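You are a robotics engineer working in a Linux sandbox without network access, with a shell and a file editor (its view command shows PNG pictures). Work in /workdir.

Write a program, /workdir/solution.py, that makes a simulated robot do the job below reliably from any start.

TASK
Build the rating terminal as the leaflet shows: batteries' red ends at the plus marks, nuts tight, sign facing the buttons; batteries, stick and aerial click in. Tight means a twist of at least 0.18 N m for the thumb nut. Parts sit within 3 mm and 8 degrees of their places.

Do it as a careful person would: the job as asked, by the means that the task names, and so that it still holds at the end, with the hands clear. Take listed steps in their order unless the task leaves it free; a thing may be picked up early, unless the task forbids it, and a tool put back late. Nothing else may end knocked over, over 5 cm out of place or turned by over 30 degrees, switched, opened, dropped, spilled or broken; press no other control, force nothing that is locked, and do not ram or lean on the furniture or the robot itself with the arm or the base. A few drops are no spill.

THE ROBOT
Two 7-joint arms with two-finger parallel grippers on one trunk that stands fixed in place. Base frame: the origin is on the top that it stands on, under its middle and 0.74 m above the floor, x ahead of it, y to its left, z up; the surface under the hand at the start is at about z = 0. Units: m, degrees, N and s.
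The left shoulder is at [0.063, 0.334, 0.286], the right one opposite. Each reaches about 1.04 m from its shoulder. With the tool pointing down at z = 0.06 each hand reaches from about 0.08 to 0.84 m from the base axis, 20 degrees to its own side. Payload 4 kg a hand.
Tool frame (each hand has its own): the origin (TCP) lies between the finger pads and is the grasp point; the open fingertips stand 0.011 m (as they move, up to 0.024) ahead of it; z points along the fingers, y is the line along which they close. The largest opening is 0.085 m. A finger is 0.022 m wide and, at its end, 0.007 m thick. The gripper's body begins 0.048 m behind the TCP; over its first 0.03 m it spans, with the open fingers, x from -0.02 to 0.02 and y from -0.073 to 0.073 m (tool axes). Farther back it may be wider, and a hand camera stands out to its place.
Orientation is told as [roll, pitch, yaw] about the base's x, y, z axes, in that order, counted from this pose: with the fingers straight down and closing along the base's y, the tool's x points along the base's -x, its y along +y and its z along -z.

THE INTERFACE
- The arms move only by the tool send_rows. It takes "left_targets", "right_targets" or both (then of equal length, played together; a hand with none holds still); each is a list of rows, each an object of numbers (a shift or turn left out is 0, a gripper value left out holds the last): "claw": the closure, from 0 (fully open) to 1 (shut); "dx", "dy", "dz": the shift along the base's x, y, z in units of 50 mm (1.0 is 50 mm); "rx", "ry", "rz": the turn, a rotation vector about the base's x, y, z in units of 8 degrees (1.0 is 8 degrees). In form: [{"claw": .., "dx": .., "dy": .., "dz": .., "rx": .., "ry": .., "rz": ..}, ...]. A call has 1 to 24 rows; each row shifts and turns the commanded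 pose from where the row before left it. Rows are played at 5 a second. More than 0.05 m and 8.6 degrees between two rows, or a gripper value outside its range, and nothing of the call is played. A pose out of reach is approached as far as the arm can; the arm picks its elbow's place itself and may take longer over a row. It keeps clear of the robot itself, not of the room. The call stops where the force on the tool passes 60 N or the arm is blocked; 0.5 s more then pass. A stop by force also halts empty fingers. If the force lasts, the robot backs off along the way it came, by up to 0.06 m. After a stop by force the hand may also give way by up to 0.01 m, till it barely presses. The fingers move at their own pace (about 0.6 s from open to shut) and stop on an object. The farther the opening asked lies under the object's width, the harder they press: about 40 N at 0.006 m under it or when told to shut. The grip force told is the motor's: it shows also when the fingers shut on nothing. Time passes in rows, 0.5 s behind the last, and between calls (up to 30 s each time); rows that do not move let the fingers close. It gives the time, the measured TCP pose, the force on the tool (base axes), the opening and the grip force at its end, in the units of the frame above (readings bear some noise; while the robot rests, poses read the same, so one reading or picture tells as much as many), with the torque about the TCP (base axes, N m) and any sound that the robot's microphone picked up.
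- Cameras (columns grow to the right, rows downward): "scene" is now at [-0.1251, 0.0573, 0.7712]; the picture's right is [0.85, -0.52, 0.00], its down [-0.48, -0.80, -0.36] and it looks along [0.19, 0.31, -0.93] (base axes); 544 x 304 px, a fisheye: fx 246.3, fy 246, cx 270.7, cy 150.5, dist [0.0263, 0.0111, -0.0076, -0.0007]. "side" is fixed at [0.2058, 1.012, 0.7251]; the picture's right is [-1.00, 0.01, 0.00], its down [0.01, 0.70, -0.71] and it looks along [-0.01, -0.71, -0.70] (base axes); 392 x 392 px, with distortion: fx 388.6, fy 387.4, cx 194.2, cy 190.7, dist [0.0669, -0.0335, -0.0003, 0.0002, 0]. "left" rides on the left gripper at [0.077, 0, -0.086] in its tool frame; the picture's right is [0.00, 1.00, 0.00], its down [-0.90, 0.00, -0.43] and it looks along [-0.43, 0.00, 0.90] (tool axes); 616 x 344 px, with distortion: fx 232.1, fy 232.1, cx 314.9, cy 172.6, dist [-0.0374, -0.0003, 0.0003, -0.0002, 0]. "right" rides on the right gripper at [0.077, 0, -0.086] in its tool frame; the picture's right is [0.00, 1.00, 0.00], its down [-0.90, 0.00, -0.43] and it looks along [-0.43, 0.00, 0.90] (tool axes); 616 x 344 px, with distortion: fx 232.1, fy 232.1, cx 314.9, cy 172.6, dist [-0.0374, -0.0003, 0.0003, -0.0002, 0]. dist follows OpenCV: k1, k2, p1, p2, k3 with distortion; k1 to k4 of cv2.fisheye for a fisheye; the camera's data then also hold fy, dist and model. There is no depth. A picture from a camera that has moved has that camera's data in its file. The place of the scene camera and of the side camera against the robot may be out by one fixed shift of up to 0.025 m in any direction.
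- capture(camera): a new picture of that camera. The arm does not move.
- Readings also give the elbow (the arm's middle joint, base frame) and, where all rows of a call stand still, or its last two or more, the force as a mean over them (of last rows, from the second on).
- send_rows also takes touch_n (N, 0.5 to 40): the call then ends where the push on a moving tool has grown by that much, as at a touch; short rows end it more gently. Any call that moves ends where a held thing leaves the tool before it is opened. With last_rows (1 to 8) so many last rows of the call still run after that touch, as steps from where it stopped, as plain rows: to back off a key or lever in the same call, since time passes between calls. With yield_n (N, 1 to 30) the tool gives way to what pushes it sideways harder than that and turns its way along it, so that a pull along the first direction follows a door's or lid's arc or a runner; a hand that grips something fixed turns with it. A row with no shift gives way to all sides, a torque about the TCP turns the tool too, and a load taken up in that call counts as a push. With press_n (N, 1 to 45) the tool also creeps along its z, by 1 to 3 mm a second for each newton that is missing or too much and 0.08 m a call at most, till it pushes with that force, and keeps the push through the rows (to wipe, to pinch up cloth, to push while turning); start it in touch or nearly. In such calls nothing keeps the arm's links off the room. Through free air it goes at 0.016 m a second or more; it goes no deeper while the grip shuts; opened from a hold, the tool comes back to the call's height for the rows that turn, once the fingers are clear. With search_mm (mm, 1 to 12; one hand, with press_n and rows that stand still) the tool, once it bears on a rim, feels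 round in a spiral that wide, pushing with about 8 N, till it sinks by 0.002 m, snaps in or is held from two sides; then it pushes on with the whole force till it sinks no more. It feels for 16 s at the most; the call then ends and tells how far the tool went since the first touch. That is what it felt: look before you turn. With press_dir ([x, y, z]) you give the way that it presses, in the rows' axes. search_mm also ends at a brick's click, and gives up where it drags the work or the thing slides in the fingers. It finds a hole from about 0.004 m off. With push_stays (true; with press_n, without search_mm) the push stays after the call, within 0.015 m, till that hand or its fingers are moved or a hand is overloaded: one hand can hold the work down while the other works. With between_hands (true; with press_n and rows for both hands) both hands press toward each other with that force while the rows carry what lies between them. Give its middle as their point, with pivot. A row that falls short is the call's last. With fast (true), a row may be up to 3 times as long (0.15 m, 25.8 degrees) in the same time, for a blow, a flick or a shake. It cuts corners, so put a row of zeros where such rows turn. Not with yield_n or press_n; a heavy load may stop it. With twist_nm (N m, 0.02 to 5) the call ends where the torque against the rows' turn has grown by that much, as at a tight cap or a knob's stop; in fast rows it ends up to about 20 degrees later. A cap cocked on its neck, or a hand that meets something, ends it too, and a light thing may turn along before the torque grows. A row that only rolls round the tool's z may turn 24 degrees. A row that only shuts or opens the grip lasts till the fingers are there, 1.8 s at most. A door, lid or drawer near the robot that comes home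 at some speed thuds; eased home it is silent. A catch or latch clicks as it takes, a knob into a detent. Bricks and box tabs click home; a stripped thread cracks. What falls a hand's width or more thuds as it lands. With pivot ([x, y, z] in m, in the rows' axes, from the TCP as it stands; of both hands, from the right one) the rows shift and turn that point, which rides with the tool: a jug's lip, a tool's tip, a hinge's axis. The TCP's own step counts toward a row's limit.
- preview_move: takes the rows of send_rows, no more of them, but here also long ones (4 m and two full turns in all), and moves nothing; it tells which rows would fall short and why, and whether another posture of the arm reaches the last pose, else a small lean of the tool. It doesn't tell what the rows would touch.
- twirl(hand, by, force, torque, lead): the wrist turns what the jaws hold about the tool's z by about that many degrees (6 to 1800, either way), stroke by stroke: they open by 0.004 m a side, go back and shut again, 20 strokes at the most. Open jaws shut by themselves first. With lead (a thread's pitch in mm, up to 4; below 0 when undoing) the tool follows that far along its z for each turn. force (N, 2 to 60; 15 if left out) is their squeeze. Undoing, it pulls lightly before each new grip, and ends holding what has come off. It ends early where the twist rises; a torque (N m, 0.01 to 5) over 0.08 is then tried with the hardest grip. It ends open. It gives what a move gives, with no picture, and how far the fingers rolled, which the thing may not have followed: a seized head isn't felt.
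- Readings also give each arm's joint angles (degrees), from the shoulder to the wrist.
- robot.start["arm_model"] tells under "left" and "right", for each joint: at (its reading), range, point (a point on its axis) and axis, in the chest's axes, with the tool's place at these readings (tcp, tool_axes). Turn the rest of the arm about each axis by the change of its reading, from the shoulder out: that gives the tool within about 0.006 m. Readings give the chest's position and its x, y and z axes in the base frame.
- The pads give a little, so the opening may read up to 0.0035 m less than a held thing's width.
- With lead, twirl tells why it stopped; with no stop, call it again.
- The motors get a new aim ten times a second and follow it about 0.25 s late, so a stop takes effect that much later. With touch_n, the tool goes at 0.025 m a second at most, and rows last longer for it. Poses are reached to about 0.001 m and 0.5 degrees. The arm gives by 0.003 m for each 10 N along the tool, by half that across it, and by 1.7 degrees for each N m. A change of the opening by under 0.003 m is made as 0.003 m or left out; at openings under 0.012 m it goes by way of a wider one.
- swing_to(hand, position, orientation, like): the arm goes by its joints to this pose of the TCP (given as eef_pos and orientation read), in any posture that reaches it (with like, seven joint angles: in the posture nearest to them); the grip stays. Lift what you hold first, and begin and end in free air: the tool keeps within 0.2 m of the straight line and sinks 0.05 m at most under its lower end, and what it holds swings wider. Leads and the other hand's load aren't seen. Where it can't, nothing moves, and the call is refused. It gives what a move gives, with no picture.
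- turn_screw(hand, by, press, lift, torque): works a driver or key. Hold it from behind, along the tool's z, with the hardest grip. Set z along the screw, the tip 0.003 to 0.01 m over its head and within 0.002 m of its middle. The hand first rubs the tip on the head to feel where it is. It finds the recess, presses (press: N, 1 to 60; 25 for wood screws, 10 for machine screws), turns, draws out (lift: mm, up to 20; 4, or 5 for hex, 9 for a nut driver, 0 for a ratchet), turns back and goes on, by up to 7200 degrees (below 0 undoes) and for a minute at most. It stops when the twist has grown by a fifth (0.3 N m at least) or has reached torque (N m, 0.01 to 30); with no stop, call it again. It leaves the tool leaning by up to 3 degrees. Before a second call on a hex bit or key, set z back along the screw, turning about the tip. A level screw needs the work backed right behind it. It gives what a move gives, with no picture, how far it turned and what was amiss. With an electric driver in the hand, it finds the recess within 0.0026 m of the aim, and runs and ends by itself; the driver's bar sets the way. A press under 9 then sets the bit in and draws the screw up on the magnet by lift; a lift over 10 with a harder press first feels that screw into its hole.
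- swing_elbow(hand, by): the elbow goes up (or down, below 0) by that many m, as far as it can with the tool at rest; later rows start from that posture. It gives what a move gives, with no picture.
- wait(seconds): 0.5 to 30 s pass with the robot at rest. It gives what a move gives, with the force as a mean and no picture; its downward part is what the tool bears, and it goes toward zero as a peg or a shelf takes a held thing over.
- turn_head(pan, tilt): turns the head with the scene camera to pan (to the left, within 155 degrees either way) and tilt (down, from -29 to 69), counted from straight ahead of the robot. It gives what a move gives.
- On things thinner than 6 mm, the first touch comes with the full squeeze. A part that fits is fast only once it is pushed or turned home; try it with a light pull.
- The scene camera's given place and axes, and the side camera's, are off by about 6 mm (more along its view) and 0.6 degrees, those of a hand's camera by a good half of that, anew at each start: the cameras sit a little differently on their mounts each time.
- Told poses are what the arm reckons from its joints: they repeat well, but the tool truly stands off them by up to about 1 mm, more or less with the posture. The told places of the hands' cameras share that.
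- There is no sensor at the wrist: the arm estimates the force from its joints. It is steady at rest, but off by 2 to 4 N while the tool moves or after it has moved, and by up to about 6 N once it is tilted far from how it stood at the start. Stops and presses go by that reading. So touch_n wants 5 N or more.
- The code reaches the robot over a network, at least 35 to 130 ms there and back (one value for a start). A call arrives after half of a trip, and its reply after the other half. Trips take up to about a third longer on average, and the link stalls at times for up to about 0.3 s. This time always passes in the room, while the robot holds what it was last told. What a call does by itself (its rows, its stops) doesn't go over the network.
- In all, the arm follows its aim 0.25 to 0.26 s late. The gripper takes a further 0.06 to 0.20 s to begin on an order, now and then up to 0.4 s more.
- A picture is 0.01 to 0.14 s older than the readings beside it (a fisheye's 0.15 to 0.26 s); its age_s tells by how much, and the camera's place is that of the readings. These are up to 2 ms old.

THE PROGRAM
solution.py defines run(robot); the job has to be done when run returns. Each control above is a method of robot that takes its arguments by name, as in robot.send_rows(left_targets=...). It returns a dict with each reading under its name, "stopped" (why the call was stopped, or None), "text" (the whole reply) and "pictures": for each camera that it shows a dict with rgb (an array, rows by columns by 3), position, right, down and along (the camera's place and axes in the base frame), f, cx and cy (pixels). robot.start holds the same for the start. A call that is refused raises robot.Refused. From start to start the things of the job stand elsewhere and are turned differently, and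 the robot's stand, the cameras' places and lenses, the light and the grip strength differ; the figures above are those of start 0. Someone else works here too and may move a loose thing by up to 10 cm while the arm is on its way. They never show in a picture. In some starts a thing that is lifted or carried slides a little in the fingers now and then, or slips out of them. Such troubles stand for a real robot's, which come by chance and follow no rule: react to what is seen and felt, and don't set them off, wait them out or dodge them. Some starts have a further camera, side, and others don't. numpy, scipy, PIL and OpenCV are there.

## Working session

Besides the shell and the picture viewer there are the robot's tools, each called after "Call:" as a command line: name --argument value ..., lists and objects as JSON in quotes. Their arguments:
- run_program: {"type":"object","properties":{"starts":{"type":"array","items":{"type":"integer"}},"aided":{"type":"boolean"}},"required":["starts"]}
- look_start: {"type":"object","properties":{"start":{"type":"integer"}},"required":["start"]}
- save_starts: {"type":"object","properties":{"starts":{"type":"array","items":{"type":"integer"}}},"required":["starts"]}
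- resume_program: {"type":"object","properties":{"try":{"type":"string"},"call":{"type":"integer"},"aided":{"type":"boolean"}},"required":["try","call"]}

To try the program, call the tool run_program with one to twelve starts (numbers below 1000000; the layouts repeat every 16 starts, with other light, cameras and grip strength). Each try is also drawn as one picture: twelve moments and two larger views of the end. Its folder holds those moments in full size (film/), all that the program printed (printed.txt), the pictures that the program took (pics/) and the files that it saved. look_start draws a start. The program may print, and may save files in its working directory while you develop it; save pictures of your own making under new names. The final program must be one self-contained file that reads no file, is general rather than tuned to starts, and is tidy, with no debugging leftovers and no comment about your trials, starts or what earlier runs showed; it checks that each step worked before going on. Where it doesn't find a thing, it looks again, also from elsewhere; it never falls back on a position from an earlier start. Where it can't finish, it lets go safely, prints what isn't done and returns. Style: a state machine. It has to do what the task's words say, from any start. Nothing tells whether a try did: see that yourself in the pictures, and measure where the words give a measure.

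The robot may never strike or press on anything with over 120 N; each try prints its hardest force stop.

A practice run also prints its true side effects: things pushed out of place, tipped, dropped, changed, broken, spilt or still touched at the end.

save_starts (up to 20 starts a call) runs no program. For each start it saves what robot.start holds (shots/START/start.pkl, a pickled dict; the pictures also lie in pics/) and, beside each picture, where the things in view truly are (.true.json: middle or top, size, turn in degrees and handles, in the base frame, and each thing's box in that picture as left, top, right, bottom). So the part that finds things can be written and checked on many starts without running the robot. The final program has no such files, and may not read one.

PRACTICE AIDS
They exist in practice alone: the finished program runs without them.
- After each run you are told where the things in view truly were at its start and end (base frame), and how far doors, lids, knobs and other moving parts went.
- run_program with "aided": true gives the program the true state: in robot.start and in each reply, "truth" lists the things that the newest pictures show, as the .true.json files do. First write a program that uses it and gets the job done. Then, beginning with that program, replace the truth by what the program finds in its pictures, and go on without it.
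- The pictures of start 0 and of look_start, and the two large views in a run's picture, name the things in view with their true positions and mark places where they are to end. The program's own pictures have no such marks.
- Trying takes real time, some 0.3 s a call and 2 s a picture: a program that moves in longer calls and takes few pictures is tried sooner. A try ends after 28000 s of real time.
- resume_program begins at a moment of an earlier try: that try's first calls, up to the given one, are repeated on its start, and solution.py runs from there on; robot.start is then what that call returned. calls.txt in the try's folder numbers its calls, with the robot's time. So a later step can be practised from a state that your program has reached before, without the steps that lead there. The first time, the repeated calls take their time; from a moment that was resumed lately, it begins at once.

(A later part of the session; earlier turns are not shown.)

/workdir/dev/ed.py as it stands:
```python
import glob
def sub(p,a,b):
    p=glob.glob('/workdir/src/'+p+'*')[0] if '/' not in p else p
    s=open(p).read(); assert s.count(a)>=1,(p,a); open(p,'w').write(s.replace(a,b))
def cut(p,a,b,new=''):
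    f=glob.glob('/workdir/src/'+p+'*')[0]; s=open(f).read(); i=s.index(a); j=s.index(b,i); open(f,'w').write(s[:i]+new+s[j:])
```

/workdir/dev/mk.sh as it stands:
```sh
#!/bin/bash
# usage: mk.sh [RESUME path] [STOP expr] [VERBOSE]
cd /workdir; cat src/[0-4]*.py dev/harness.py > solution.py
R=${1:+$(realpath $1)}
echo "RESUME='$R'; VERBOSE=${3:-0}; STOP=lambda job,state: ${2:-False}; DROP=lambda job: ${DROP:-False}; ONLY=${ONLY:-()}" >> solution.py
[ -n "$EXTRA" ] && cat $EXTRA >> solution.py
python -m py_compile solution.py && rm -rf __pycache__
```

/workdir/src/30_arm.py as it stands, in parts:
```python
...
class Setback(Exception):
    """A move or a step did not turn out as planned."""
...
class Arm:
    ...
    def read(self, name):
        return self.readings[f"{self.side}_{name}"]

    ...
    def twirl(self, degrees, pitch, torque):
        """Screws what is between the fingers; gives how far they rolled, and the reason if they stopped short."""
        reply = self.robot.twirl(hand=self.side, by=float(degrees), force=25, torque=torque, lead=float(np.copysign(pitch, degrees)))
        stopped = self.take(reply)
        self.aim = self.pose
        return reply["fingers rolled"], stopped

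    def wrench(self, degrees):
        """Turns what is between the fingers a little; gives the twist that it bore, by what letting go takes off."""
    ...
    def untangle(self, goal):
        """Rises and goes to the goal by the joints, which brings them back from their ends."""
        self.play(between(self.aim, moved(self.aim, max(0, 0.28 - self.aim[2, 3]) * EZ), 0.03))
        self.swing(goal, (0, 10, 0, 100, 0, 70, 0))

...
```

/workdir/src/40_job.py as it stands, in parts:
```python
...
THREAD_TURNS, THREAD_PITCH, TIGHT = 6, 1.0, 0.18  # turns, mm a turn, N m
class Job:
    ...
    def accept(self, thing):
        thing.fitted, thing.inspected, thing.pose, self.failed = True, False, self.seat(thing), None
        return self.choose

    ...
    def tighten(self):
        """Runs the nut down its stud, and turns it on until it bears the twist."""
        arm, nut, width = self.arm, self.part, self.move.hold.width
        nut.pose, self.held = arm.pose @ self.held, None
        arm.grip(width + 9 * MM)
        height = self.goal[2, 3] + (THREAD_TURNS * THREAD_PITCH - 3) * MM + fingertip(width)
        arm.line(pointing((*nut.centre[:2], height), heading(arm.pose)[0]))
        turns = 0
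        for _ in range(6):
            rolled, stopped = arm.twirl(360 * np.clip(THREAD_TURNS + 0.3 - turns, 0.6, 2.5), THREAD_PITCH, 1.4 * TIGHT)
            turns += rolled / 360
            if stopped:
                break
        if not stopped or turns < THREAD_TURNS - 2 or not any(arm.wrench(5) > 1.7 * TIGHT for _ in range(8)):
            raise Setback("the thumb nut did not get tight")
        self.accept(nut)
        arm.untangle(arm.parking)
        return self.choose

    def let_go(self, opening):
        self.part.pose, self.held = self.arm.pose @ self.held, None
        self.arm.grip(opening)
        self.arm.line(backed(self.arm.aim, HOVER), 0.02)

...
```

```bash
cd /workdir; sed -n 585,660p runs/046_start89/log.txt | grep -v "swing\|preview" | cut -c1-165; echo ======; sed -n 322,352p runs/046_start97/log.txt | grep -v "swing\|preview" | cut -c1-165
```

```text
     fit#1157 held q=0.54 d [0.2 0.1 0.1] [-0.4  0.5 -0.3]
     fit#1157 held q=0.67 d [-2.9 -0.2  0.2] [ 3.4 -1.8  1.7]
     fit#1157 guide q=0.98 d [-1.2 -0.4 -0.1] [-0.1 -0.  -0.1]
   #1159 2116.6 r 5 {'touch_n': 9} z 104.2 F [-3.8, 0.0, -0.4] w 0.07 36.8
     fit#1160 guide q=0.95 d [-0.1 -0.4 -0.1] [-0.2 -0.1 -0.1]
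   #1162 2118.7 r 2 {'touch_n': 9} z 98.1 F [-4.5, -0.3, 0.6] w 0.07 36.8
[1162 t=2118.7] insert   short 16.7
   #1163 2120.1 r 14 {'touch_n': 6} z 97.9 F [-4.3, -0.9, 1.9] w 0.07 36.2 stopped in row 4 (right hand): TOUCH
   #1164 2121.3 r 3 {'press_n': 7} z 97.8 F [-5.1, -1.7, 7.0] w 0.07 36.4
   #1165 2125.5 r 3 {'press_n': 10, 'search_mm': 3.5} z 84.0 F [-2.9, -1.3, 0.6] w 0.07 36.7 the right tool went since the first touch: [0.0005, -0.0012, -0.0137] st
[1165 t=2125.5] release   short 2.6
     fit#1168 guide q=0.94 d [ 0.6  0.4 -0.1] [-0.1  0.   0.1]
     fit#1168 seat q=0.52 d [-0.1 -0.4 -0.1] [ 0.2  1.7 -0.1]
     fit#1179 guide q=0.89 d [ 0.2  0.  -0.3] [-0.  -0.1  0. ]
     fit#1179 seat q=0.85 d [ 0.1 -0.2 -1.4] [0.2 0.  0. ]
  !! SETBACK the sign is not in its place
[1179 t=2142.5] recover   
[1179 t=2142.5] approach sign  
     cpu 16
[1193 t=2167.7] pick  [244.8  218.38  71.44] tip180 
     move right STAGE [420.  -30.5  12. ] cost 12.0 tilt 45,45 open 82,82 [ 0.61 84.8  25.17 24.96]
   #1201 2184.2 r 1 {} z 79.6 F [-2.5, -0.2, 0.4] w 0.07 36.6
     fit#1202 held q=0.89 d [-0.  -0.1  0. ] [-0.  -1.   0.2]
     fit#1205 held q=0.82 d [0.3 0.1 0.8] [-0.6  1.1 -0.3]
[1208 t=2195.2] set_down   
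     fit#1209 held q=0.92 d [-0.2  0.1 -0.1] [-0.1 -0.4 -0. ]
   #1211 2201.0 r 24 {'touch_n': 6} z 19.6 F [-0.7, -0.8, -0.4] w 0.07 37.0 stopped in row 21 (right hand): TOUCH
   #1212 2202.0 r 2 {'press_n': 5} z 19.4 F [-3.2, -2.1, 7.7] w 0.07 36.5
[1216 t=2206.9] approach sign  
     cpu 6
[1235 t=2231.7] pick  [419.74 -68.46   2.  ] tip90 
     move right seat cost 16.0 tilt 45,45 open 82,82 [   0.52   55.44 -131.68   59.14]
   #1241 2242.1 r 12 {'touch_n': 6} z 16.2 F [-1.0, -1.5, 0.5] w 0.0828 0.1 stopped in row 9 (right hand): TOUCH
   #1243 2244.6 r 1 {} z 19.4 F [-1.1, -0.6, 3.2] w 0.07 37.1
     fit#1244 held q=0.91 d [-0.6 -0.   0. ] [ 0.1  0.4 -0.1]
     fit#1247 held q=0.83 d [-0.1  0.3 -0.3] [-1.  -0.1 -0.5]
     fit#1256 held q=0.75 d [ 0.1 -0.3  0.1] [0.5 0.2 0. ]
     fit#1256 guide q=0.98 d [-0.4 -0.2 -0.1] [-0.1 -0.  -0.1]
   #1258 2265.0 r 4 {'touch_n': 9} z 104.9 F [-2.4, -1.5, 0.4] w 0.07 36.6
     fit#1259 guide q=0.97 d [-0.3 -0.  -0.1] [-0.2 -0.  -0. ]
   #1261 2267.1 r 2 {'touch_n': 9} z 98.6 F [-2.6, -1.6, 1.0] w 0.07 37.5
[1261 t=2267.1] insert   short 16.3
   #1262 2270.7 r 14 {'touch_n': 6} z 83.5 F [-2.6, -0.7, -0.5] w 0.07 37.0 stopped in row 14 (right hand): TOUCH
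[1262 t=2270.7] release   short 1.2
     fit#1265 guide q=0.98 d [ 0.2  0.4 -0. ] [-0.2 -0.  -0. ]
     fit#1265 seat q=0.75 d [ 0.1 -0.2 -0.2] [ 0.1 -0.1  0.1]
     fit#1277 guide q=0.85 d [ 0.6  0.2 -0.2] [-0.  -0.   0.1]
     fit#1277 seat q=0.98 d [-0.6 -0.1 -0.3] [ 0.   0.4 -0. ]
[1277 t=2287.4] inspect   
======
   #594 1071.9 r 5 {'press_n': 25} z 75.6 F [-5.2, -8.0, 24.4] w 0.0128 45.6 heard: snap
[597 t=1074.2] release   short 0.0
[599 t=1076.5] approach sign  
[606 t=1082.3] pick  [385.96 -23.08  50.08] tip1 
     move right seat cost 0.0 tilt 1,0 open 16,16 [ 0.65 69.39 15.51  0.  ]
   #612 1090.5 r 1 {} z 88.9 F [-0.3, -0.5, 3.2] w 0.0041 41.8
     fit#613 held q=0.95 d [-0.  0.  0.] [-0.2  0.2  0.3]
     fit#616 held q=0.80 d [0.4 0.4 1.2] [-0.8  1.6 -0.2]
     fit#619 held q=0.73 d [ 0.1 -0.2  0.3] [0.6 0.5 0. ]
     fit#619 guide q=0.97 d [-0.3  0.2 -0.1] [ 0.  -0.  -0.1]
   #621 1100.9 r 4 {'touch_n': 9} z 136.3 F [-2.6, -0.4, 2.0] w 0.0041 41.3
     fit#622 guide q=0.96 d [ 0.   0.2 -0.1] [-0.  -0.1  0. ]
   #624 1102.8 r 2 {'touch_n': 9} z 130.5 F [-1.3, -1.2, 1.4] w 0.0041 42.1
[624 t=1102.8] insert   short 16.5
   #625 1104.8 r 14 {'touch_n': 6} z 125.2 F [-1.0, 1.7, 2.6] w 0.0041 41.5 stopped in row 7 (right hand): TOUCH
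   #626 1105.9 r 3 {'press_n': 7} z 125.3 F [-0.2, 0.8, 6.4] w 0.0041 42.3
   #627 1122.7 r 3 {'press_n': 10, 'search_mm': 3.5} z 124.5 F [-2.3, -0.1, 9.4] w 0.0041 41.6 the right tool went since the first touch: [0.0013, 0.0024, -0.0007]
  !! SETBACK the sign did not go in
[630 t=1125.0] recover   
   #631 1126.6 r wait {'seconds': 1} z 124.7 F [-2.6, -0.6, 3.0] w 0.0041 42.0
     fit#633 held q=0.87 d [-0.  -0.2 -0.1] [ 0.7 -0.7  0.3]
     fit#636 held q=0.95 d [-0.4  0.  -1.1] [ 0.1 -1.4 -0. ]
     fit#636 guide q=0.97 d [ 0.1 -0.1 -0.1] [ 0.  -0.1 -0. ]
   #638 1132.0 r 5 {'touch_n': 9} z 135.7 F [-2.5, 1.5, 2.5] w 0.0041 41.7
     fit#639 guide q=0.94 d [-0.2 -0.2 -0.1] [-0.  -0.1 -0. ]
   #641 1133.8 r 2 {'touch_n': 9} z 129.6 F [-1.7, -0.1, 1.8] w 0.0041 42.3
[641 t=1133.8] insert   short 17.2
   #642 1137.2 r 14 {'touch_n': 6} z 113.4 F [-3.1, 0.6, 4.3] w 0.0041 42.1 stopped in row 14 (right hand): TOUCH
[642 t=1137.2] release   short 1.0
     fit#645 guide q=0.97 d [ 0.   0.  -0.1] [ 0. -0.  0.]
     fit#645 seat q=0.85 d [ 1.3 -0.4 -0. ] [0.1 1.2 0.9]
```

```bash
cd /workdir; sed -n 340,500p runs/046_start100/log.txt | grep -v "swing\|preview" | cut -c1-165
```

```text
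   #672 1235.5 l 3 {'press_n': 7} z 91.2 F [-1.6, -0.9, 6.5] w 0.0088 42.7
   #673 1252.2 l 3 {'press_n': 10, 'search_mm': 3.5} z 87.1 F [-1.6, 5.6, 7.4] w 0.0088 43.1 the left tool went since the first touch: [-0.0002, -0.0011, -0.0041]
   #674 1253.8 l 5 {'press_n': 25} z 83.3 F [-2.5, 3.8, 24.6] w 0.0088 42.6 heard: snap
[676 t=1255.3] release   short -0.8
[678 t=1258.0] approach aerial  
[687 t=1269.6] pick  [ 373.3  -117.26   51.37] tip0 
     move right seat cost 0.0 tilt 0,0 open 25,25 [ 0.6  57.94 -1.33  0.  ]
   #693 1276.3 r 1 {} z 49.0 F [-0.1, -0.6, 1.3] w 0.0127 43.0
     fit#694 held q=0.73 d [-1.7  0.  -0.1] [ 0.2  0.3 -0. ]
     fit#697 held q=0.77 d [0.4 0.1 0.9] [-0.1  1.1 -0. ]
     fit#700 held q=0.76 d [-0.  0. -0.] [-0.   0.4 -0. ]
     fit#700 guide q=0.85 d [-0.2 -0.6 -0.2] [-0.  -0.1 -0. ]
   #702 1285.0 r 4 {'touch_n': 9} z 92.0 F [-0.2, 0.7, 0.8] w 0.0127 43.0
     fit#703 guide q=0.89 d [-0.1  0.2 -0.2] [-0.1 -0.1  0. ]
   #705 1286.9 r 2 {'touch_n': 9} z 86.2 F [-2.1, -0.2, 0.9] w 0.0127 42.6
[705 t=1286.9] insert   short 10.0
   #706 1289.7 r 10 {'touch_n': 6} z 76.1 F [-1.4, 0.9, 2.4] w 0.0127 43.3 stopped in row 10 (right hand): TOUCH
   #707 1291.2 r 5 {'press_n': 25} z 74.6 F [-4.3, -6.8, 22.2] w 0.0127 42.9
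   #708 1292.8 r 5 {'press_n': 36} z 70.9 F [-6.4, -9.0, 34.3] w 0.0127 42.5
   #709 1294.3 r 5 {'press_n': 45} z 69.0 F [-8.2, -12.6, 43.6] w 0.0127 43.0
  !! SETBACK the aerial did not go in
[717 t=1300.3] recover   
   #718 1302.0 r wait {'seconds': 1} z 70.0 F [-0.5, 3.2, 4.8] w 0.0127 43.1
     fit#720 held q=0.72 d [-1.2 -0.1 -4.1] [-0.1 -1.7  0.1]
     fit#723 held q=0.75 d [ 0.2  0.  -0.7] [-0.  -0.4 -0. ]
     fit#723 guide q=0.93 d [-0.5 -0.3 -0.2] [-0.  -0.2 -0.3]
   #725 1308.1 r 4 {'touch_n': 9} z 86.2 F [-1.2, -0.3, -0.7] w 0.0127 43.0
     fit#726 guide q=0.95 d [-0.2 -0.3 -0.1] [-0.1 -0.3  0.1]
   #728 1310.1 r 2 {'touch_n': 9} z 81.0 F [-0.8, 0.0, 0.8] w 0.0127 43.4
[728 t=1310.1] insert   short 9.9
   #729 1312.1 r 10 {'touch_n': 6} z 77.1 F [-1.3, -0.4, 0.7] w 0.0127 42.8 stopped in row 7 (right hand): TOUCH
   #730 1313.3 r 3 {'press_n': 7} z 77.1 F [-2.3, -2.8, 6.7] w 0.0127 42.7
   #731 1317.8 r 3 {'press_n': 10, 'search_mm': 3.5} z 70.2 F [-0.3, 0.0, 1.9] w 0.0127 43.1 the right tool went since the first touch: [-0.0007, 0.0019, -0.0068] st
   #732 1319.4 r 5 {'press_n': 25} z 69.2 F [-5.5, -10.8, 25.0] w 0.0127 42.6 heard: snap
[735 t=1321.7] release   short -2.0
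[737 t=1324.6] approach sign  
[745 t=1330.4] pick  [382.56 -26.33  50.04] tip0 
     move right seat cost 0.0 tilt 0,0 open 16,16 [ 0.67 72.3  25.68  0.  ]
   #751 1337.5 r 1 {} z 89.4 F [-2.1, -0.3, 0.9] w 0.004 38.6
     fit#752 held q=0.85 d [0.8 0.2 0.1] [-0.5  0.4 -0. ]
     fit#755 held q=0.94 d [-0.1 -0.   0.1] [ 0.3  0.1 -0.2]
   #757 1343.7 r 13 {} z 150.4 F [-0.5, -1.0, 0.9] w 0.0 34.3 stopped in row 13 (right hand): the held thing left the tool; the commanded pose is now the measured on
  !! SETBACK stopped in row 13 (right hand): the held thing left the tool; the commanded pose is now the measured one
[757 t=1343.7] recover   
   #758 1345.3 r wait {'seconds': 1} z 150.3 F [-1.4, -1.1, -0.2] w 0.0 34.2
[760 t=1347.6] seek sign  
[766 t=1353.2] approach sign  
     cpu 19
[784 t=1382.2] pick  [418.52 209.12   2.  ] tip90 
     move left STAGE [82.5 16.  12. ] cost 4.0 tilt 0,0 open 82,82 [ 0.32 16.48 79.09  0.  ]
   #790 1399.2 l 12 {'touch_n': 6} z 11.9 F [-0.6, -0.9, 2.1] w 0.0824 0.8 stopped in row 10 (left hand): TOUCH
   #792 1401.5 l 1 {} z 16.7 F [-0.8, -0.9, 5.1] w 0.0699 42.9
     fit#793 held q=0.79 d [-1.   0.1 -0. ] [-0.  -0.2 -0.1]
     fit#796 held q=0.82 d [ 0.2 -0.1  0.8] [-1.   1.  -0.3]
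[798 t=1412.6] set_down   
     fit#799 held q=0.84 d [-0.2 -0.  -0.2] [ 0.4 -0.8  0.3]
   #801 1418.6 l 24 {'touch_n': 6} z 17.1 F [0.3, 0.5, 0.7] w 0.0699 42.5 stopped in row 22 (left hand): TOUCH
   #802 1419.5 l 2 {'press_n': 5} z 16.8 F [-0.8, 1.1, 5.9] w 0.0699 42.5
[805 t=1423.5] approach sign  
     cpu 10
[828 t=1453.8] pick  [122.86  14.23   2.  ] tip90 
     move left seat cost 16.3 tilt 45,45 open 82,82 [ 0.53 86.46  5.22  5.55]
   #834 1465.6 l 12 {'touch_n': 6} z 16.1 F [0.4, -2.1, 1.5] w 0.0828 0.5 stopped in row 10 (left hand): TOUCH
   #836 1468.0 l 1 {} z 19.5 F [-0.1, -0.8, 3.8] w 0.0699 42.7
     fit#837 held q=0.94 d [ 2.  -0.1  0.1] [ 0.5 -0.4 -0.8]
     fit#840 held q=0.94 d [-0.1  0.1  0.1] [0.1 0.2 0.1]
   #844 1475.8 l 24 {} z 118.7 F [0.0, 0.3, -0.6] w 0.0185 0.1 heard: thud stopped in row 8 (left hand): the held thing left the tool; the commanded pose is now the 
  !! SETBACK stopped in row 8 (left hand): the held thing left the tool; the commanded pose is now the measured one
[844 t=1475.8] recover   
   #845 1477.3 r wait {'seconds': 1} z 332.1 F [-2.2, 1.4, -0.3] w 0.0081 0.0
[847 t=1479.6] find_case   
     fit#855 guide q=0.99 d [-0.3  0.2 -0. ] [-0.   0.  -0.1]
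[855 t=1488.9] seek sign  
[861 t=1497.1] approach sign  
     cpu 10
[883 t=1527.0] pick  [232.28  48.54  14.42] tip88 
     move left seat cost 17.5 tilt 43,45 open 82,82 [ 0.53 86.43  5.18  5.51]
   #889 1539.8 l 12 {'touch_n': 6} z 27.5 F [0.0, -0.4, 1.6] w 0.082 0.6 stopped in row 11 (left hand): TOUCH
   #891 1542.2 l 1 {} z 32.0 F [0.8, -0.4, 8.0] w 0.0705 42.0
     fit#892 held q=0.88 d [ 5.  -0.2  0.1] [ 2.3 -0.5 -1.5]
     fit#895 held q=0.97 d [0.1 0.  0. ] [ 0.3 -0.4  0.3]
     fit#899 held q=0.96 d [-0.1  0.1 -0.1] [0.1 0.2 0. ]
     fit#899 guide q=0.86 d [ 1.5 -0.1 -0.3] [ 0.1 -0.   0. ]
   #901 1555.0 l 4 {'touch_n': 9} z 127.6 F [-0.1, -0.9, 1.4] w 0.0705 42.3
     fit#902 guide q=0.90 d [-0.2  0.1 -0.2] [ 0.1  0.  -0. ]
   #904 1556.9 l 2 {'touch_n': 9} z 122.2 F [0.0, -0.7, 0.9] w 0.0705 42.6
[904 t=1556.9] insert   short 17.0
   #905 1558.5 l 14 {'touch_n': 6} z 118.7 F [1.3, -1.0, 1.5] w 0.0705 42.5 stopped in row 5 (left hand): TOUCH
   #906 1559.7 l 3 {'press_n': 7} z 118.6 F [1.4, -1.6, 6.1] w 0.0705 42.7
   #907 1564.3 l 3 {'press_n': 10, 'search_mm': 3.5} z 105.2 F [0.3, -1.8, 1.5] w 0.0705 42.9 the left tool went since the first touch: [-0.0027, 0.0013, -0.0135] st
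[907 t=1564.3] release   short 0.0
     fit#910 guide q=0.88 d [-0.1 -0.1 -0.1] [0.1 0.1 0. ]
     fit#910 seat q=0.89 d [-0.   0.4 -0.8] [-0.   0.3 -0.5]
     fit#916 guide q=0.79 d [-0.9  0.1 -0.6] [ 0.1  0.  -0.1]
     fit#916 seat q=0.88 d [-0.2  0.4 -1.8] [ 0.1 -0.1  0.6]
  !! SETBACK the sign is not in its place
[916 t=1576.7] recover   
[916 t=1576.7] approach sign  
     cpu 16
[934 t=1610.6] pick  [350.15 253.77  71.94] tip179 
     move left STAGE [432.  218.5  35. ] cost 15.4 tilt 45,45 open 16,16 [  0.49  69.41 -25.45  34.79]
   #940 1623.2 l 1 {} z 103.6 F [1.0, 0.7, 1.3] w 0.004 38.6
     fit#941 held q=0.93 d [-0.5  0.1 -0. ] [ 0.3  0.  -0. ]
     fit#944 held q=0.91 d [-0.5 -0.1 -0.5] [-0.3 -1.2  0.1]
[947 t=1634.0] set_down   
     fit#948 held q=0.95 d [0.  0.  0.2] [ 0.1 -0.1 -0.1]
   #950 1639.2 l 24 {'touch_n': 6} z 68.4 F [-0.2, 0.3, 2.0] w 0.004 38.8 stopped in row 18 (left hand): TOUCH
   #951 1640.1 l 2 {'press_n': 5} z 68.1 F [-0.3, 1.1, 5.6] w 0.004 38.3
[954 t=1644.1] approach sign  
     cpu 5
[973 t=1672.9] pick  [431.75 302.27  35.  ] tip90 
     move left seat cost 12.4 tilt 45,45 open 16,16 [  0.42  67.59 159.15  32.06]
   #980 1688.3 l 1 {} z 47.9 F [0.0, 0.4, 1.2] w 0.004 39.0
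     fit#981 held q=0.91 d [0.8 0.  0. ] [0. 0. 0.]
     fit#981 held q=0.91 d [0.6 0.  0.7] [0.  2.2 0. ]
     fit#981 held q=0.82 d [-0.5 -0.  -0.4] [-0.2  2.2 -0.1]
     fit#984 held q=0.86 d [0.  0.  0.1] [0.  0.1 0. ]
     fit#984 held q=0.92 d [-0.9  0.   0.4] [ 0.1 -1.2  0.1]
     fit#984 held q=0.65 d [-0. -0.  0.] [-0.1 -0.4  0. ]
     fit#989 held q=0.73 d [-0.3 -0.  -0.1] [ 0.  -0.1 -0.3]
     fit#989 guide q=0.97 d [ 0.7 -0.7 -0.1] [ 0.  -0.1  0.1]
   #991 1704.0 l 4 {'touch_n': 9} z 134.8 F [0.4, -1.0, 0.5] w 0.004 38.9
     fit#992 guide q=0.96 d [-0.5 -0.4 -0.1] [-0.1 -0.1  0. ]
   #994 1705.8 l 2 {'touch_n': 9} z 129.8 F [-0.1, -0.7, 0.0] w 0.004 39.1
[994 t=1705.8] insert   short 17.1
   #995 1709.1 l 14 {'touch_n': 6} z 114.0 F [0.1, 0.1, 1.1] w 0.004 39.3 stopped in row 13 (left hand): TOUCH
[995 t=1709.1] release   short 1.3
     fit#998 guide q=0.93 d [ 0.3  0.4 -0.1] [-0.  -0.   0.1]
     fit#998 seat q=0.84 d [-1.3 -1.1 -0.3] [ 0.5 -1.5  0.1]
     fit#1008 guide q=0.88 d [-0.4  0.5 -0.3] [ 0.   0.1 -0.1]
     fit#1008 seat q=0.97 d [-1.2  0.2 -0.2] [-0.  -1.1 -0.2]
[1008 t=1730.5] inspect   
     fit#1014 guide q=0.96 d [-0.4  0.2 -0.2] [0.1 0.  0. ]
     fit#1014 seat q=0.95 d [-0.7  0.2 -0.5] [ 0.  -1.6 -0.2]
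```

```bash
cd /workdir; cat > /tmp/e.py <<'E'
exec(open('dev/ed.py').read())
cut('40',"        turns = 0\n        for _ in range(6):","    def let_go",'''        turns = 0
        for _ in range(7):
            rolled, stopped = arm.twirl(360 * np.clip(THREAD_TURNS + 0.3 - turns, 0.6, 2.5), THREAD_PITCH, 1.4 * TIGHT)
            turns += rolled / 360
            if stopped and turns < THREAD_TURNS - 2:
                break
            if stopped and any(arm.wrench(5) > 1.7 * TIGHT for _ in range(8)):
                self.accept(nut)
                arm.untangle(arm.parking)
                return self.choose
        raise Setback("the thumb nut did not get tight")

''')
E
python /tmp/e.py; sed -n '/def tighten/,/def let_go/p' src/40_job.py; cat src/30_arm.py | sed -n 1,257p
```

```text
    def tighten(self):
        """Runs the nut down its stud, and turns it on until it bears the twist."""
        arm, nut, width = self.arm, self.part, self.move.hold.width
        nut.pose, self.held = arm.pose @ self.held, None
        arm.grip(width + 9 * MM)
        height = self.goal[2, 3] + (THREAD_TURNS * THREAD_PITCH - 3) * MM + fingertip(width)
        arm.line(pointing((*nut.centre[:2], height), heading(arm.pose)[0]))
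        turns = 0
        for _ in range(7):
            rolled, stopped = arm.twirl(360 * np.clip(THREAD_TURNS + 0.3 - turns, 0.6, 2.5), THREAD_PITCH, 1.4 * TIGHT)
            turns += rolled / 360
            if stopped and turns < THREAD_TURNS - 2:
                break
            if stopped and any(arm.wrench(5) > 1.7 * TIGHT for _ in range(8)):
                self.accept(nut)
                arm.untangle(arm.parking)
                return self.choose
        raise Setback("the thumb nut did not get tight")

    def let_go(self, opening):


# --------------------------------------------------------------------------- the arms

UPPER_ARM, FOREARM, WRIST = 0.4208, 0.3143, 0.3095


class Setback(Exception):
    """A move or a step did not turn out as planned."""


class NoWay(Setback):
    """An arm cannot get to where it should go."""


class NoGrasp(Setback):
    """No grasp fits around a part where it lies."""


class Astray(Setback):
    """The case is not where it was."""


class Stuck(Setback):
    """A part stands in its seat but does not go home."""


def pointing(position, yaw, pitch=0):
    """A tool pose that points down, turned by yaw and pitched about its closing axis."""
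    return level(*position, yaw) @ frame(TOOL_DOWN) @ turn(EY, pitch)


def heading(T):
    """A tool's orientation as its yaw (degrees) and the rotation vector that tips it from upright."""
    attitude = Rotation.from_matrix(T[:3, :3] @ TOOL_DOWN)
    yaw = np.degrees(2 * np.arctan2(*attitude.as_quat()[2:]))
    return yaw, (Rotation.from_euler("z", -yaw, degrees=True) * attitude).as_rotvec()


def between(A, B, step=0.04, degrees=8.0):
    """Poses on the straight way from A (left out) to B."""
    far, turned = apart(A, B)
    count = max(1, int(np.ceil(max(far / step, turned / degrees) - 1e-6)))
    spin = to_twist(inverse(A) @ B)[3:]
    return [moved(A @ from_twist(np.r_[0, 0, 0, spin * t]), (B[:3, 3] - A[:3, 3]) * t) for t in np.arange(1, count + 1) / count]


def row(A, B):
    step = (B[:3, 3] - A[:3, 3]) / 0.05
    spin = Rotation.from_matrix(B[:3, :3] @ A[:3, :3].T).as_rotvec(degrees=True) / 8
    return dict(zip(("dx", "dy", "dz", "rx", "ry", "rz"), np.r_[step, spin].tolist()))


def arch(start, goal, height, bulge, spin, timing):
    """A way that rises to height, crosses over with a bulge away from the robot and sinks to the goal.

    It turns by spin degrees; timing is the share of the crossing at which it does so, or None for all along.
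    """
    (yaw, tipped), (_, tipped_at_goal) = heading(start), heading(goal)
    a, b = (np.r_[T[:2, 3], max(T[2, 3], height)] for T in (start, goal))
    keys = np.array([(0, 0), (1, 1)] if timing is None else [(0, 0), (timing, 0), (timing, 1), (1, 1)], float)
    sway = np.degrees(length(tipped_at_goal - tipped))
    poses = [start]
    for first, last in zip(keys, keys[1:]):
        crossed, turned = last - first
        count = int(np.ceil(max(crossed * (length(b - a) + 2 * bulge) / 0.036, np.hypot(turned * spin, crossed * sway) / 7.6)))
        for t, u in np.linspace(first, last, count + 1):
            attitude = turn(EZ, yaw + u * spin) @ from_twist(np.r_[0, 0, 0, tipped + t * (tipped_at_goal - tipped)])
            poses.append(moved(attitude @ frame(TOOL_DOWN), a + t * (b - a) + np.sin(np.pi * t) * bulge * EX))
    way = [start]
    for pose in poses[1:] + [goal]:
        if np.abs(pose - way[-1]).max() > 1e-5:
            way += between(way[-1], pose, 0.045, 8.3)
    return way


class Linkage:
    """An arm's chain of joints. It foresees the postures that a way leads to: the arm follows with the least motion."""

    def __init__(self, model, chest):
        self.points = np.vstack([model["point"], model["tcp"]]) + chest
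        self.axes, self.at, self.attitude = unit(model["axis"]), np.array(model["at"]), np.array(model["tool_axes"]).T
        self.ends = np.minimum(np.abs(model["range"]).max(1), (180, 180, 120, 180, 120, 180, 180))

    def chain(self, postures):
        """For rows of joint angles: the places of the joints and the TCP, the tool's attitude, and the Jacobian."""
        own = Rotation.from_rotvec(((postures - self.at).T[..., None] * self.axes[:, None]).reshape(-1, 3), degrees=True)
        turns = np.array(list(itertools.accumulate(own.as_matrix().reshape(7, -1, 3, 3), np.matmul)))
        links = np.einsum("knij,kj->nki", turns, np.diff(self.points, axis=0))
        points = self.points[0] + np.pad(links.cumsum(1), ((0, 0), (1, 0), (0, 0)))
        hinges = np.einsum("knij,kj->nki", turns, self.axes)
        jacobian = np.concatenate([np.cross(hinges, points[:, -1:] - points[:, :-1]), hinges], 2).swapaxes(1, 2)
        return points, turns[-1] @ self.attitude, jacobian

    def toward(self, postures, pose):
        points, attitudes, J = self.chain(postures)
        miss = np.c_[pose[:3, 3] - points[:, -1], Rotation.from_matrix(pose[:3, :3] @ attitudes.swapaxes(1, 2)).as_rotvec()]
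        motion = J.swapaxes(1, 2) @ np.linalg.solve(J @ J.swapaxes(1, 2) + 1e-5 * np.eye(6), miss[..., None])
        return postures + np.degrees(motion[..., 0])

    def swivels(self, posture, pose, count):
        """Postures that keep the tool at its pose, in order: count small steps to either side of the given one."""
        found = collections.deque([np.array(posture)])
        for side, add in ((-1, found.appendleft), (1, found.append)):
            posture = found[-1]
            free = side * np.linalg.svd(self.chain(posture[None])[2][0])[2][-1]
            for _ in range(count):
                onward = np.linalg.svd(self.chain(posture[None])[2][0])[2][-1]
                free = onward * np.sign(onward @ free)
                posture = self.toward(posture[None] + 6 * free, pose)[0]
                add(posture)
        return np.array(found)

    def unease(self, postures, bodies):
        """For each posture: how near it is to the joints' ends or its elbow to a body (1 is too near), and how askew it is."""
        elbows = self.chain(postures)[0][:, 3]
        gaps = np.min([shape.gap(carry(inverse(T), elbows)) for shape, T in bodies], 0)
        spare = np.delete(self.ends - np.abs(postures), 3, 1).min(1)
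        return np.maximum(np.maximum((0.13 - gaps) / 0.065, (30 - spare) / 28), 0), np.abs(postures[:, 2]) / 55


class Arm:
    """One arm with its gripper and hand camera. Poses are corrected by what that camera has shown."""

    def __init__(self, robot, readings, side):
        self.robot, self.readings, self.side = robot, readings, side
        self.sign = 1 if side == "left" else -1
        self.shoulder = np.array([0.06, 0.33 * self.sign, 0.2858])
        self.linkage = Linkage(readings["arm_model"][side], readings["chest position"])
        self.mount, self.offset, self.bias = NOMINAL_MOUNT, np.zeros(3), np.zeros(3)
        self.aim = self.parking = self.pose
        self.other, self.clicked, self.barred = None, False, []

    def read(self, name):
        return self.readings[f"{self.side}_{name}"]

    @property
    def pose(self):
        attitude = Rotation.from_euler("xyz", self.read("orientation"), degrees=True).as_matrix()
        return frame(attitude @ TOOL_DOWN, self.read("eef_pos") + self.bias)

    @property
    def width(self):
        return float(np.clip(self.read("grip_width"), 0, FULL_OPENING + 0.0003))

    @property
    def force(self):
        return np.array(self.read("wrist_force"))

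    @property
    def bodies(self):
        """Rough stand-ins for the hand and the elbow, as seen by the other arm."""
        hand = Shape([rod(0, 0, 100, -420, 25, UNSEEN, None)])
        return [(hand, self.pose), (Shape([rod(0, 0, 70, -70, 70, UNSEEN, None)]), frame(None, self.read("elbow")))]

    def postures(self, poses):
        """For each pose: how far the wrist is from the shoulder, how it is bent, how the hand is rolled and the forearm twisted."""
        poses = np.asarray(poses)
        fingers = poses[:, :3, 2]
        wrist = poses[:, :3, 3] - WRIST * fingers - self.shoulder
        span = lengths(wrist)
        sag = np.arccos(np.clip((span ** 2 + FOREARM ** 2 - UPPER_ARM ** 2) / (2 * span * FOREARM), -1, 1))
        slope = (np.arcsin(wrist[:, 2] / span) - sag)[:, None]
        forearm = np.cos(slope) * unit(wrist * (1, 1, 0)) + np.sin(slope) * EZ
        hinge = np.cross(forearm, fingers)
        bend = np.arctan2(lengths(hinge), (forearm * fingers).sum(1))
        roll = np.arctan2((hinge * poses[:, :3, 0]).sum(1), -(hinge * poses[:, :3, 1]).sum(1))
        twist = np.arccos(np.clip((unit(hinge) * unit(np.cross(EZ, wrist))).sum(1), -1, 1))
        return span, np.degrees(bend), np.degrees(roll), np.degrees(twist)

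    def strain(self, poses):
        """For each pose: 0 if it is reached with ease, more near the arm's limits, infinite beyond them."""
        span, bend, roll, twist = self.postures(poses)
        nearness = np.stack([(0.275 - span) / 0.03, (span - 0.69) / 0.032, (bend - 100) / 12, (20 - bend) / 17,
                             (np.abs(roll) - 135) / 38, (twist - 45) / 45])
        return np.where(nearness.max(0) > 1, np.inf, (np.maximum(nearness, 0) ** 2).sum(0))

    def crowded(self, poses):
        """For each pose: what it costs that it is near the other hand's parking place."""
        gaps = np.min([lengths((poses[:, :3, 3] - back * poses[:, :3, 2] - self.other.parking[:3, 3])[:, :2]) for back in (0, WRIST)], 0)
        return np.where(gaps < 0.21, np.inf, (np.maximum(0.3 - gaps, 0) / 0.05) ** 2)

    def balks(self, poses):
        """For each pose: how often there was no way to one like it."""
        return sum((lengths((poses - T)[:, :3, 3]) < 0.09) & (np.abs(poses - T)[:, :3, :3].max((1, 2)) < 0.4) for T in self.barred)

    def take(self, reply):
        self.readings.update({name: value for name, value in reply.items() if name != "pictures"})
        self.clicked |= any(line.startswith("heard") and ("snap" in line or "click" in line) for line in reply["text"].splitlines())
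        return reply["stopped"]

    def rows(self, poses):
        return [row(A, B) for A, B in zip([self.aim] + poses, poses)]

    def play(self, poses, **options):
        """Runs through the poses; gives the reason if the robot stopped short of the last."""
        for first in range(0, len(poses), 24):
            part = poses[first:first + 24]
            stopped = self.take(self.robot.send_rows(**{f"{self.side}_targets": self.rows(part)}, **options))
            self.aim = self.pose if stopped or "press_n" in options else part[-1]
            if stopped:
                return stopped
        return None

    def follow(self, way):
        """Goes a way through free air, and makes up for a shortfall at its end."""
        for _ in range(3):
            stopped = self.play(way)
            far, turned = apart(self.pose, way[-1])
            if not stopped and far < 2.5 * MM and turned < 1.5:
                return
            self.aim = self.pose
            if stopped or far > 0.04 or length(self.force) > 12:
                break
            way = between(self.aim, way[-1])
        if not stopped or "blocked" in stopped:
            self.barred.append(way[-1])
        raise Setback(stopped) if stopped else NoWay(f"the {self.side} arm fell short")

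    def line(self, goal, step=0.03):
        self.follow(between(self.aim, goal, step))

    def feel(self, goal, step, newtons):
        """Goes slowly toward the goal; tells whether the hand met something."""
        return bool(self.play(between(self.aim, goal, step), touch_n=newtons))

    def skim(self, width):
        """Feels for the table, and takes the height at which the closing fingertips will touch it at that opening."""
        self.feel(moved(self.aim, -0.012 * EZ), MM, 6)
        self.line(moved(self.aim, (fingertip(self.width) - fingertip(width)) * self.aim[2, 2] * EZ))

    def press(self, newtons, rows=5, **options):
        self.play([self.aim] * rows, press_n=newtons, press_dir=[0, 0, -1], **options)

    def press_to_click(self):
        """Presses ever harder until something clicks, and eases off."""
        for newtons in (25, 36, 45):
            if not self.clicked:
                self.press(newtons)
        for _ in range(4):
            if not self.clicked and self.force[2] < 51:
                self.play([moved(self.aim, -MM * EZ)])
        self.aim = self.pose
        self.ease()

    def ease(self):
        """Takes the push off what the hand bears on."""
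        for _ in range(6):
            if self.force[2] < 6:
                break
            self.play([moved(self.aim, (self.force[2] - 2) / 3 * MM * EZ)])
            self.aim = self.pose

    def grip(self, width):
        claw = float(np.clip(1 - width / FULL_OPENING, 0, 1))
        self.take(self.robot.send_rows(**{f"{self.side}_targets": [{"claw": claw}]}))
```

```bash
cd /workdir; dev/mk.sh; rm -rf /tmp/src_bak13; cp -r src /tmp/src_bak13; df -h /workdir | tail -1; du -sh runs
```

```text
/dev/vda        252G   26G   56G  32% /
21G	runs
```

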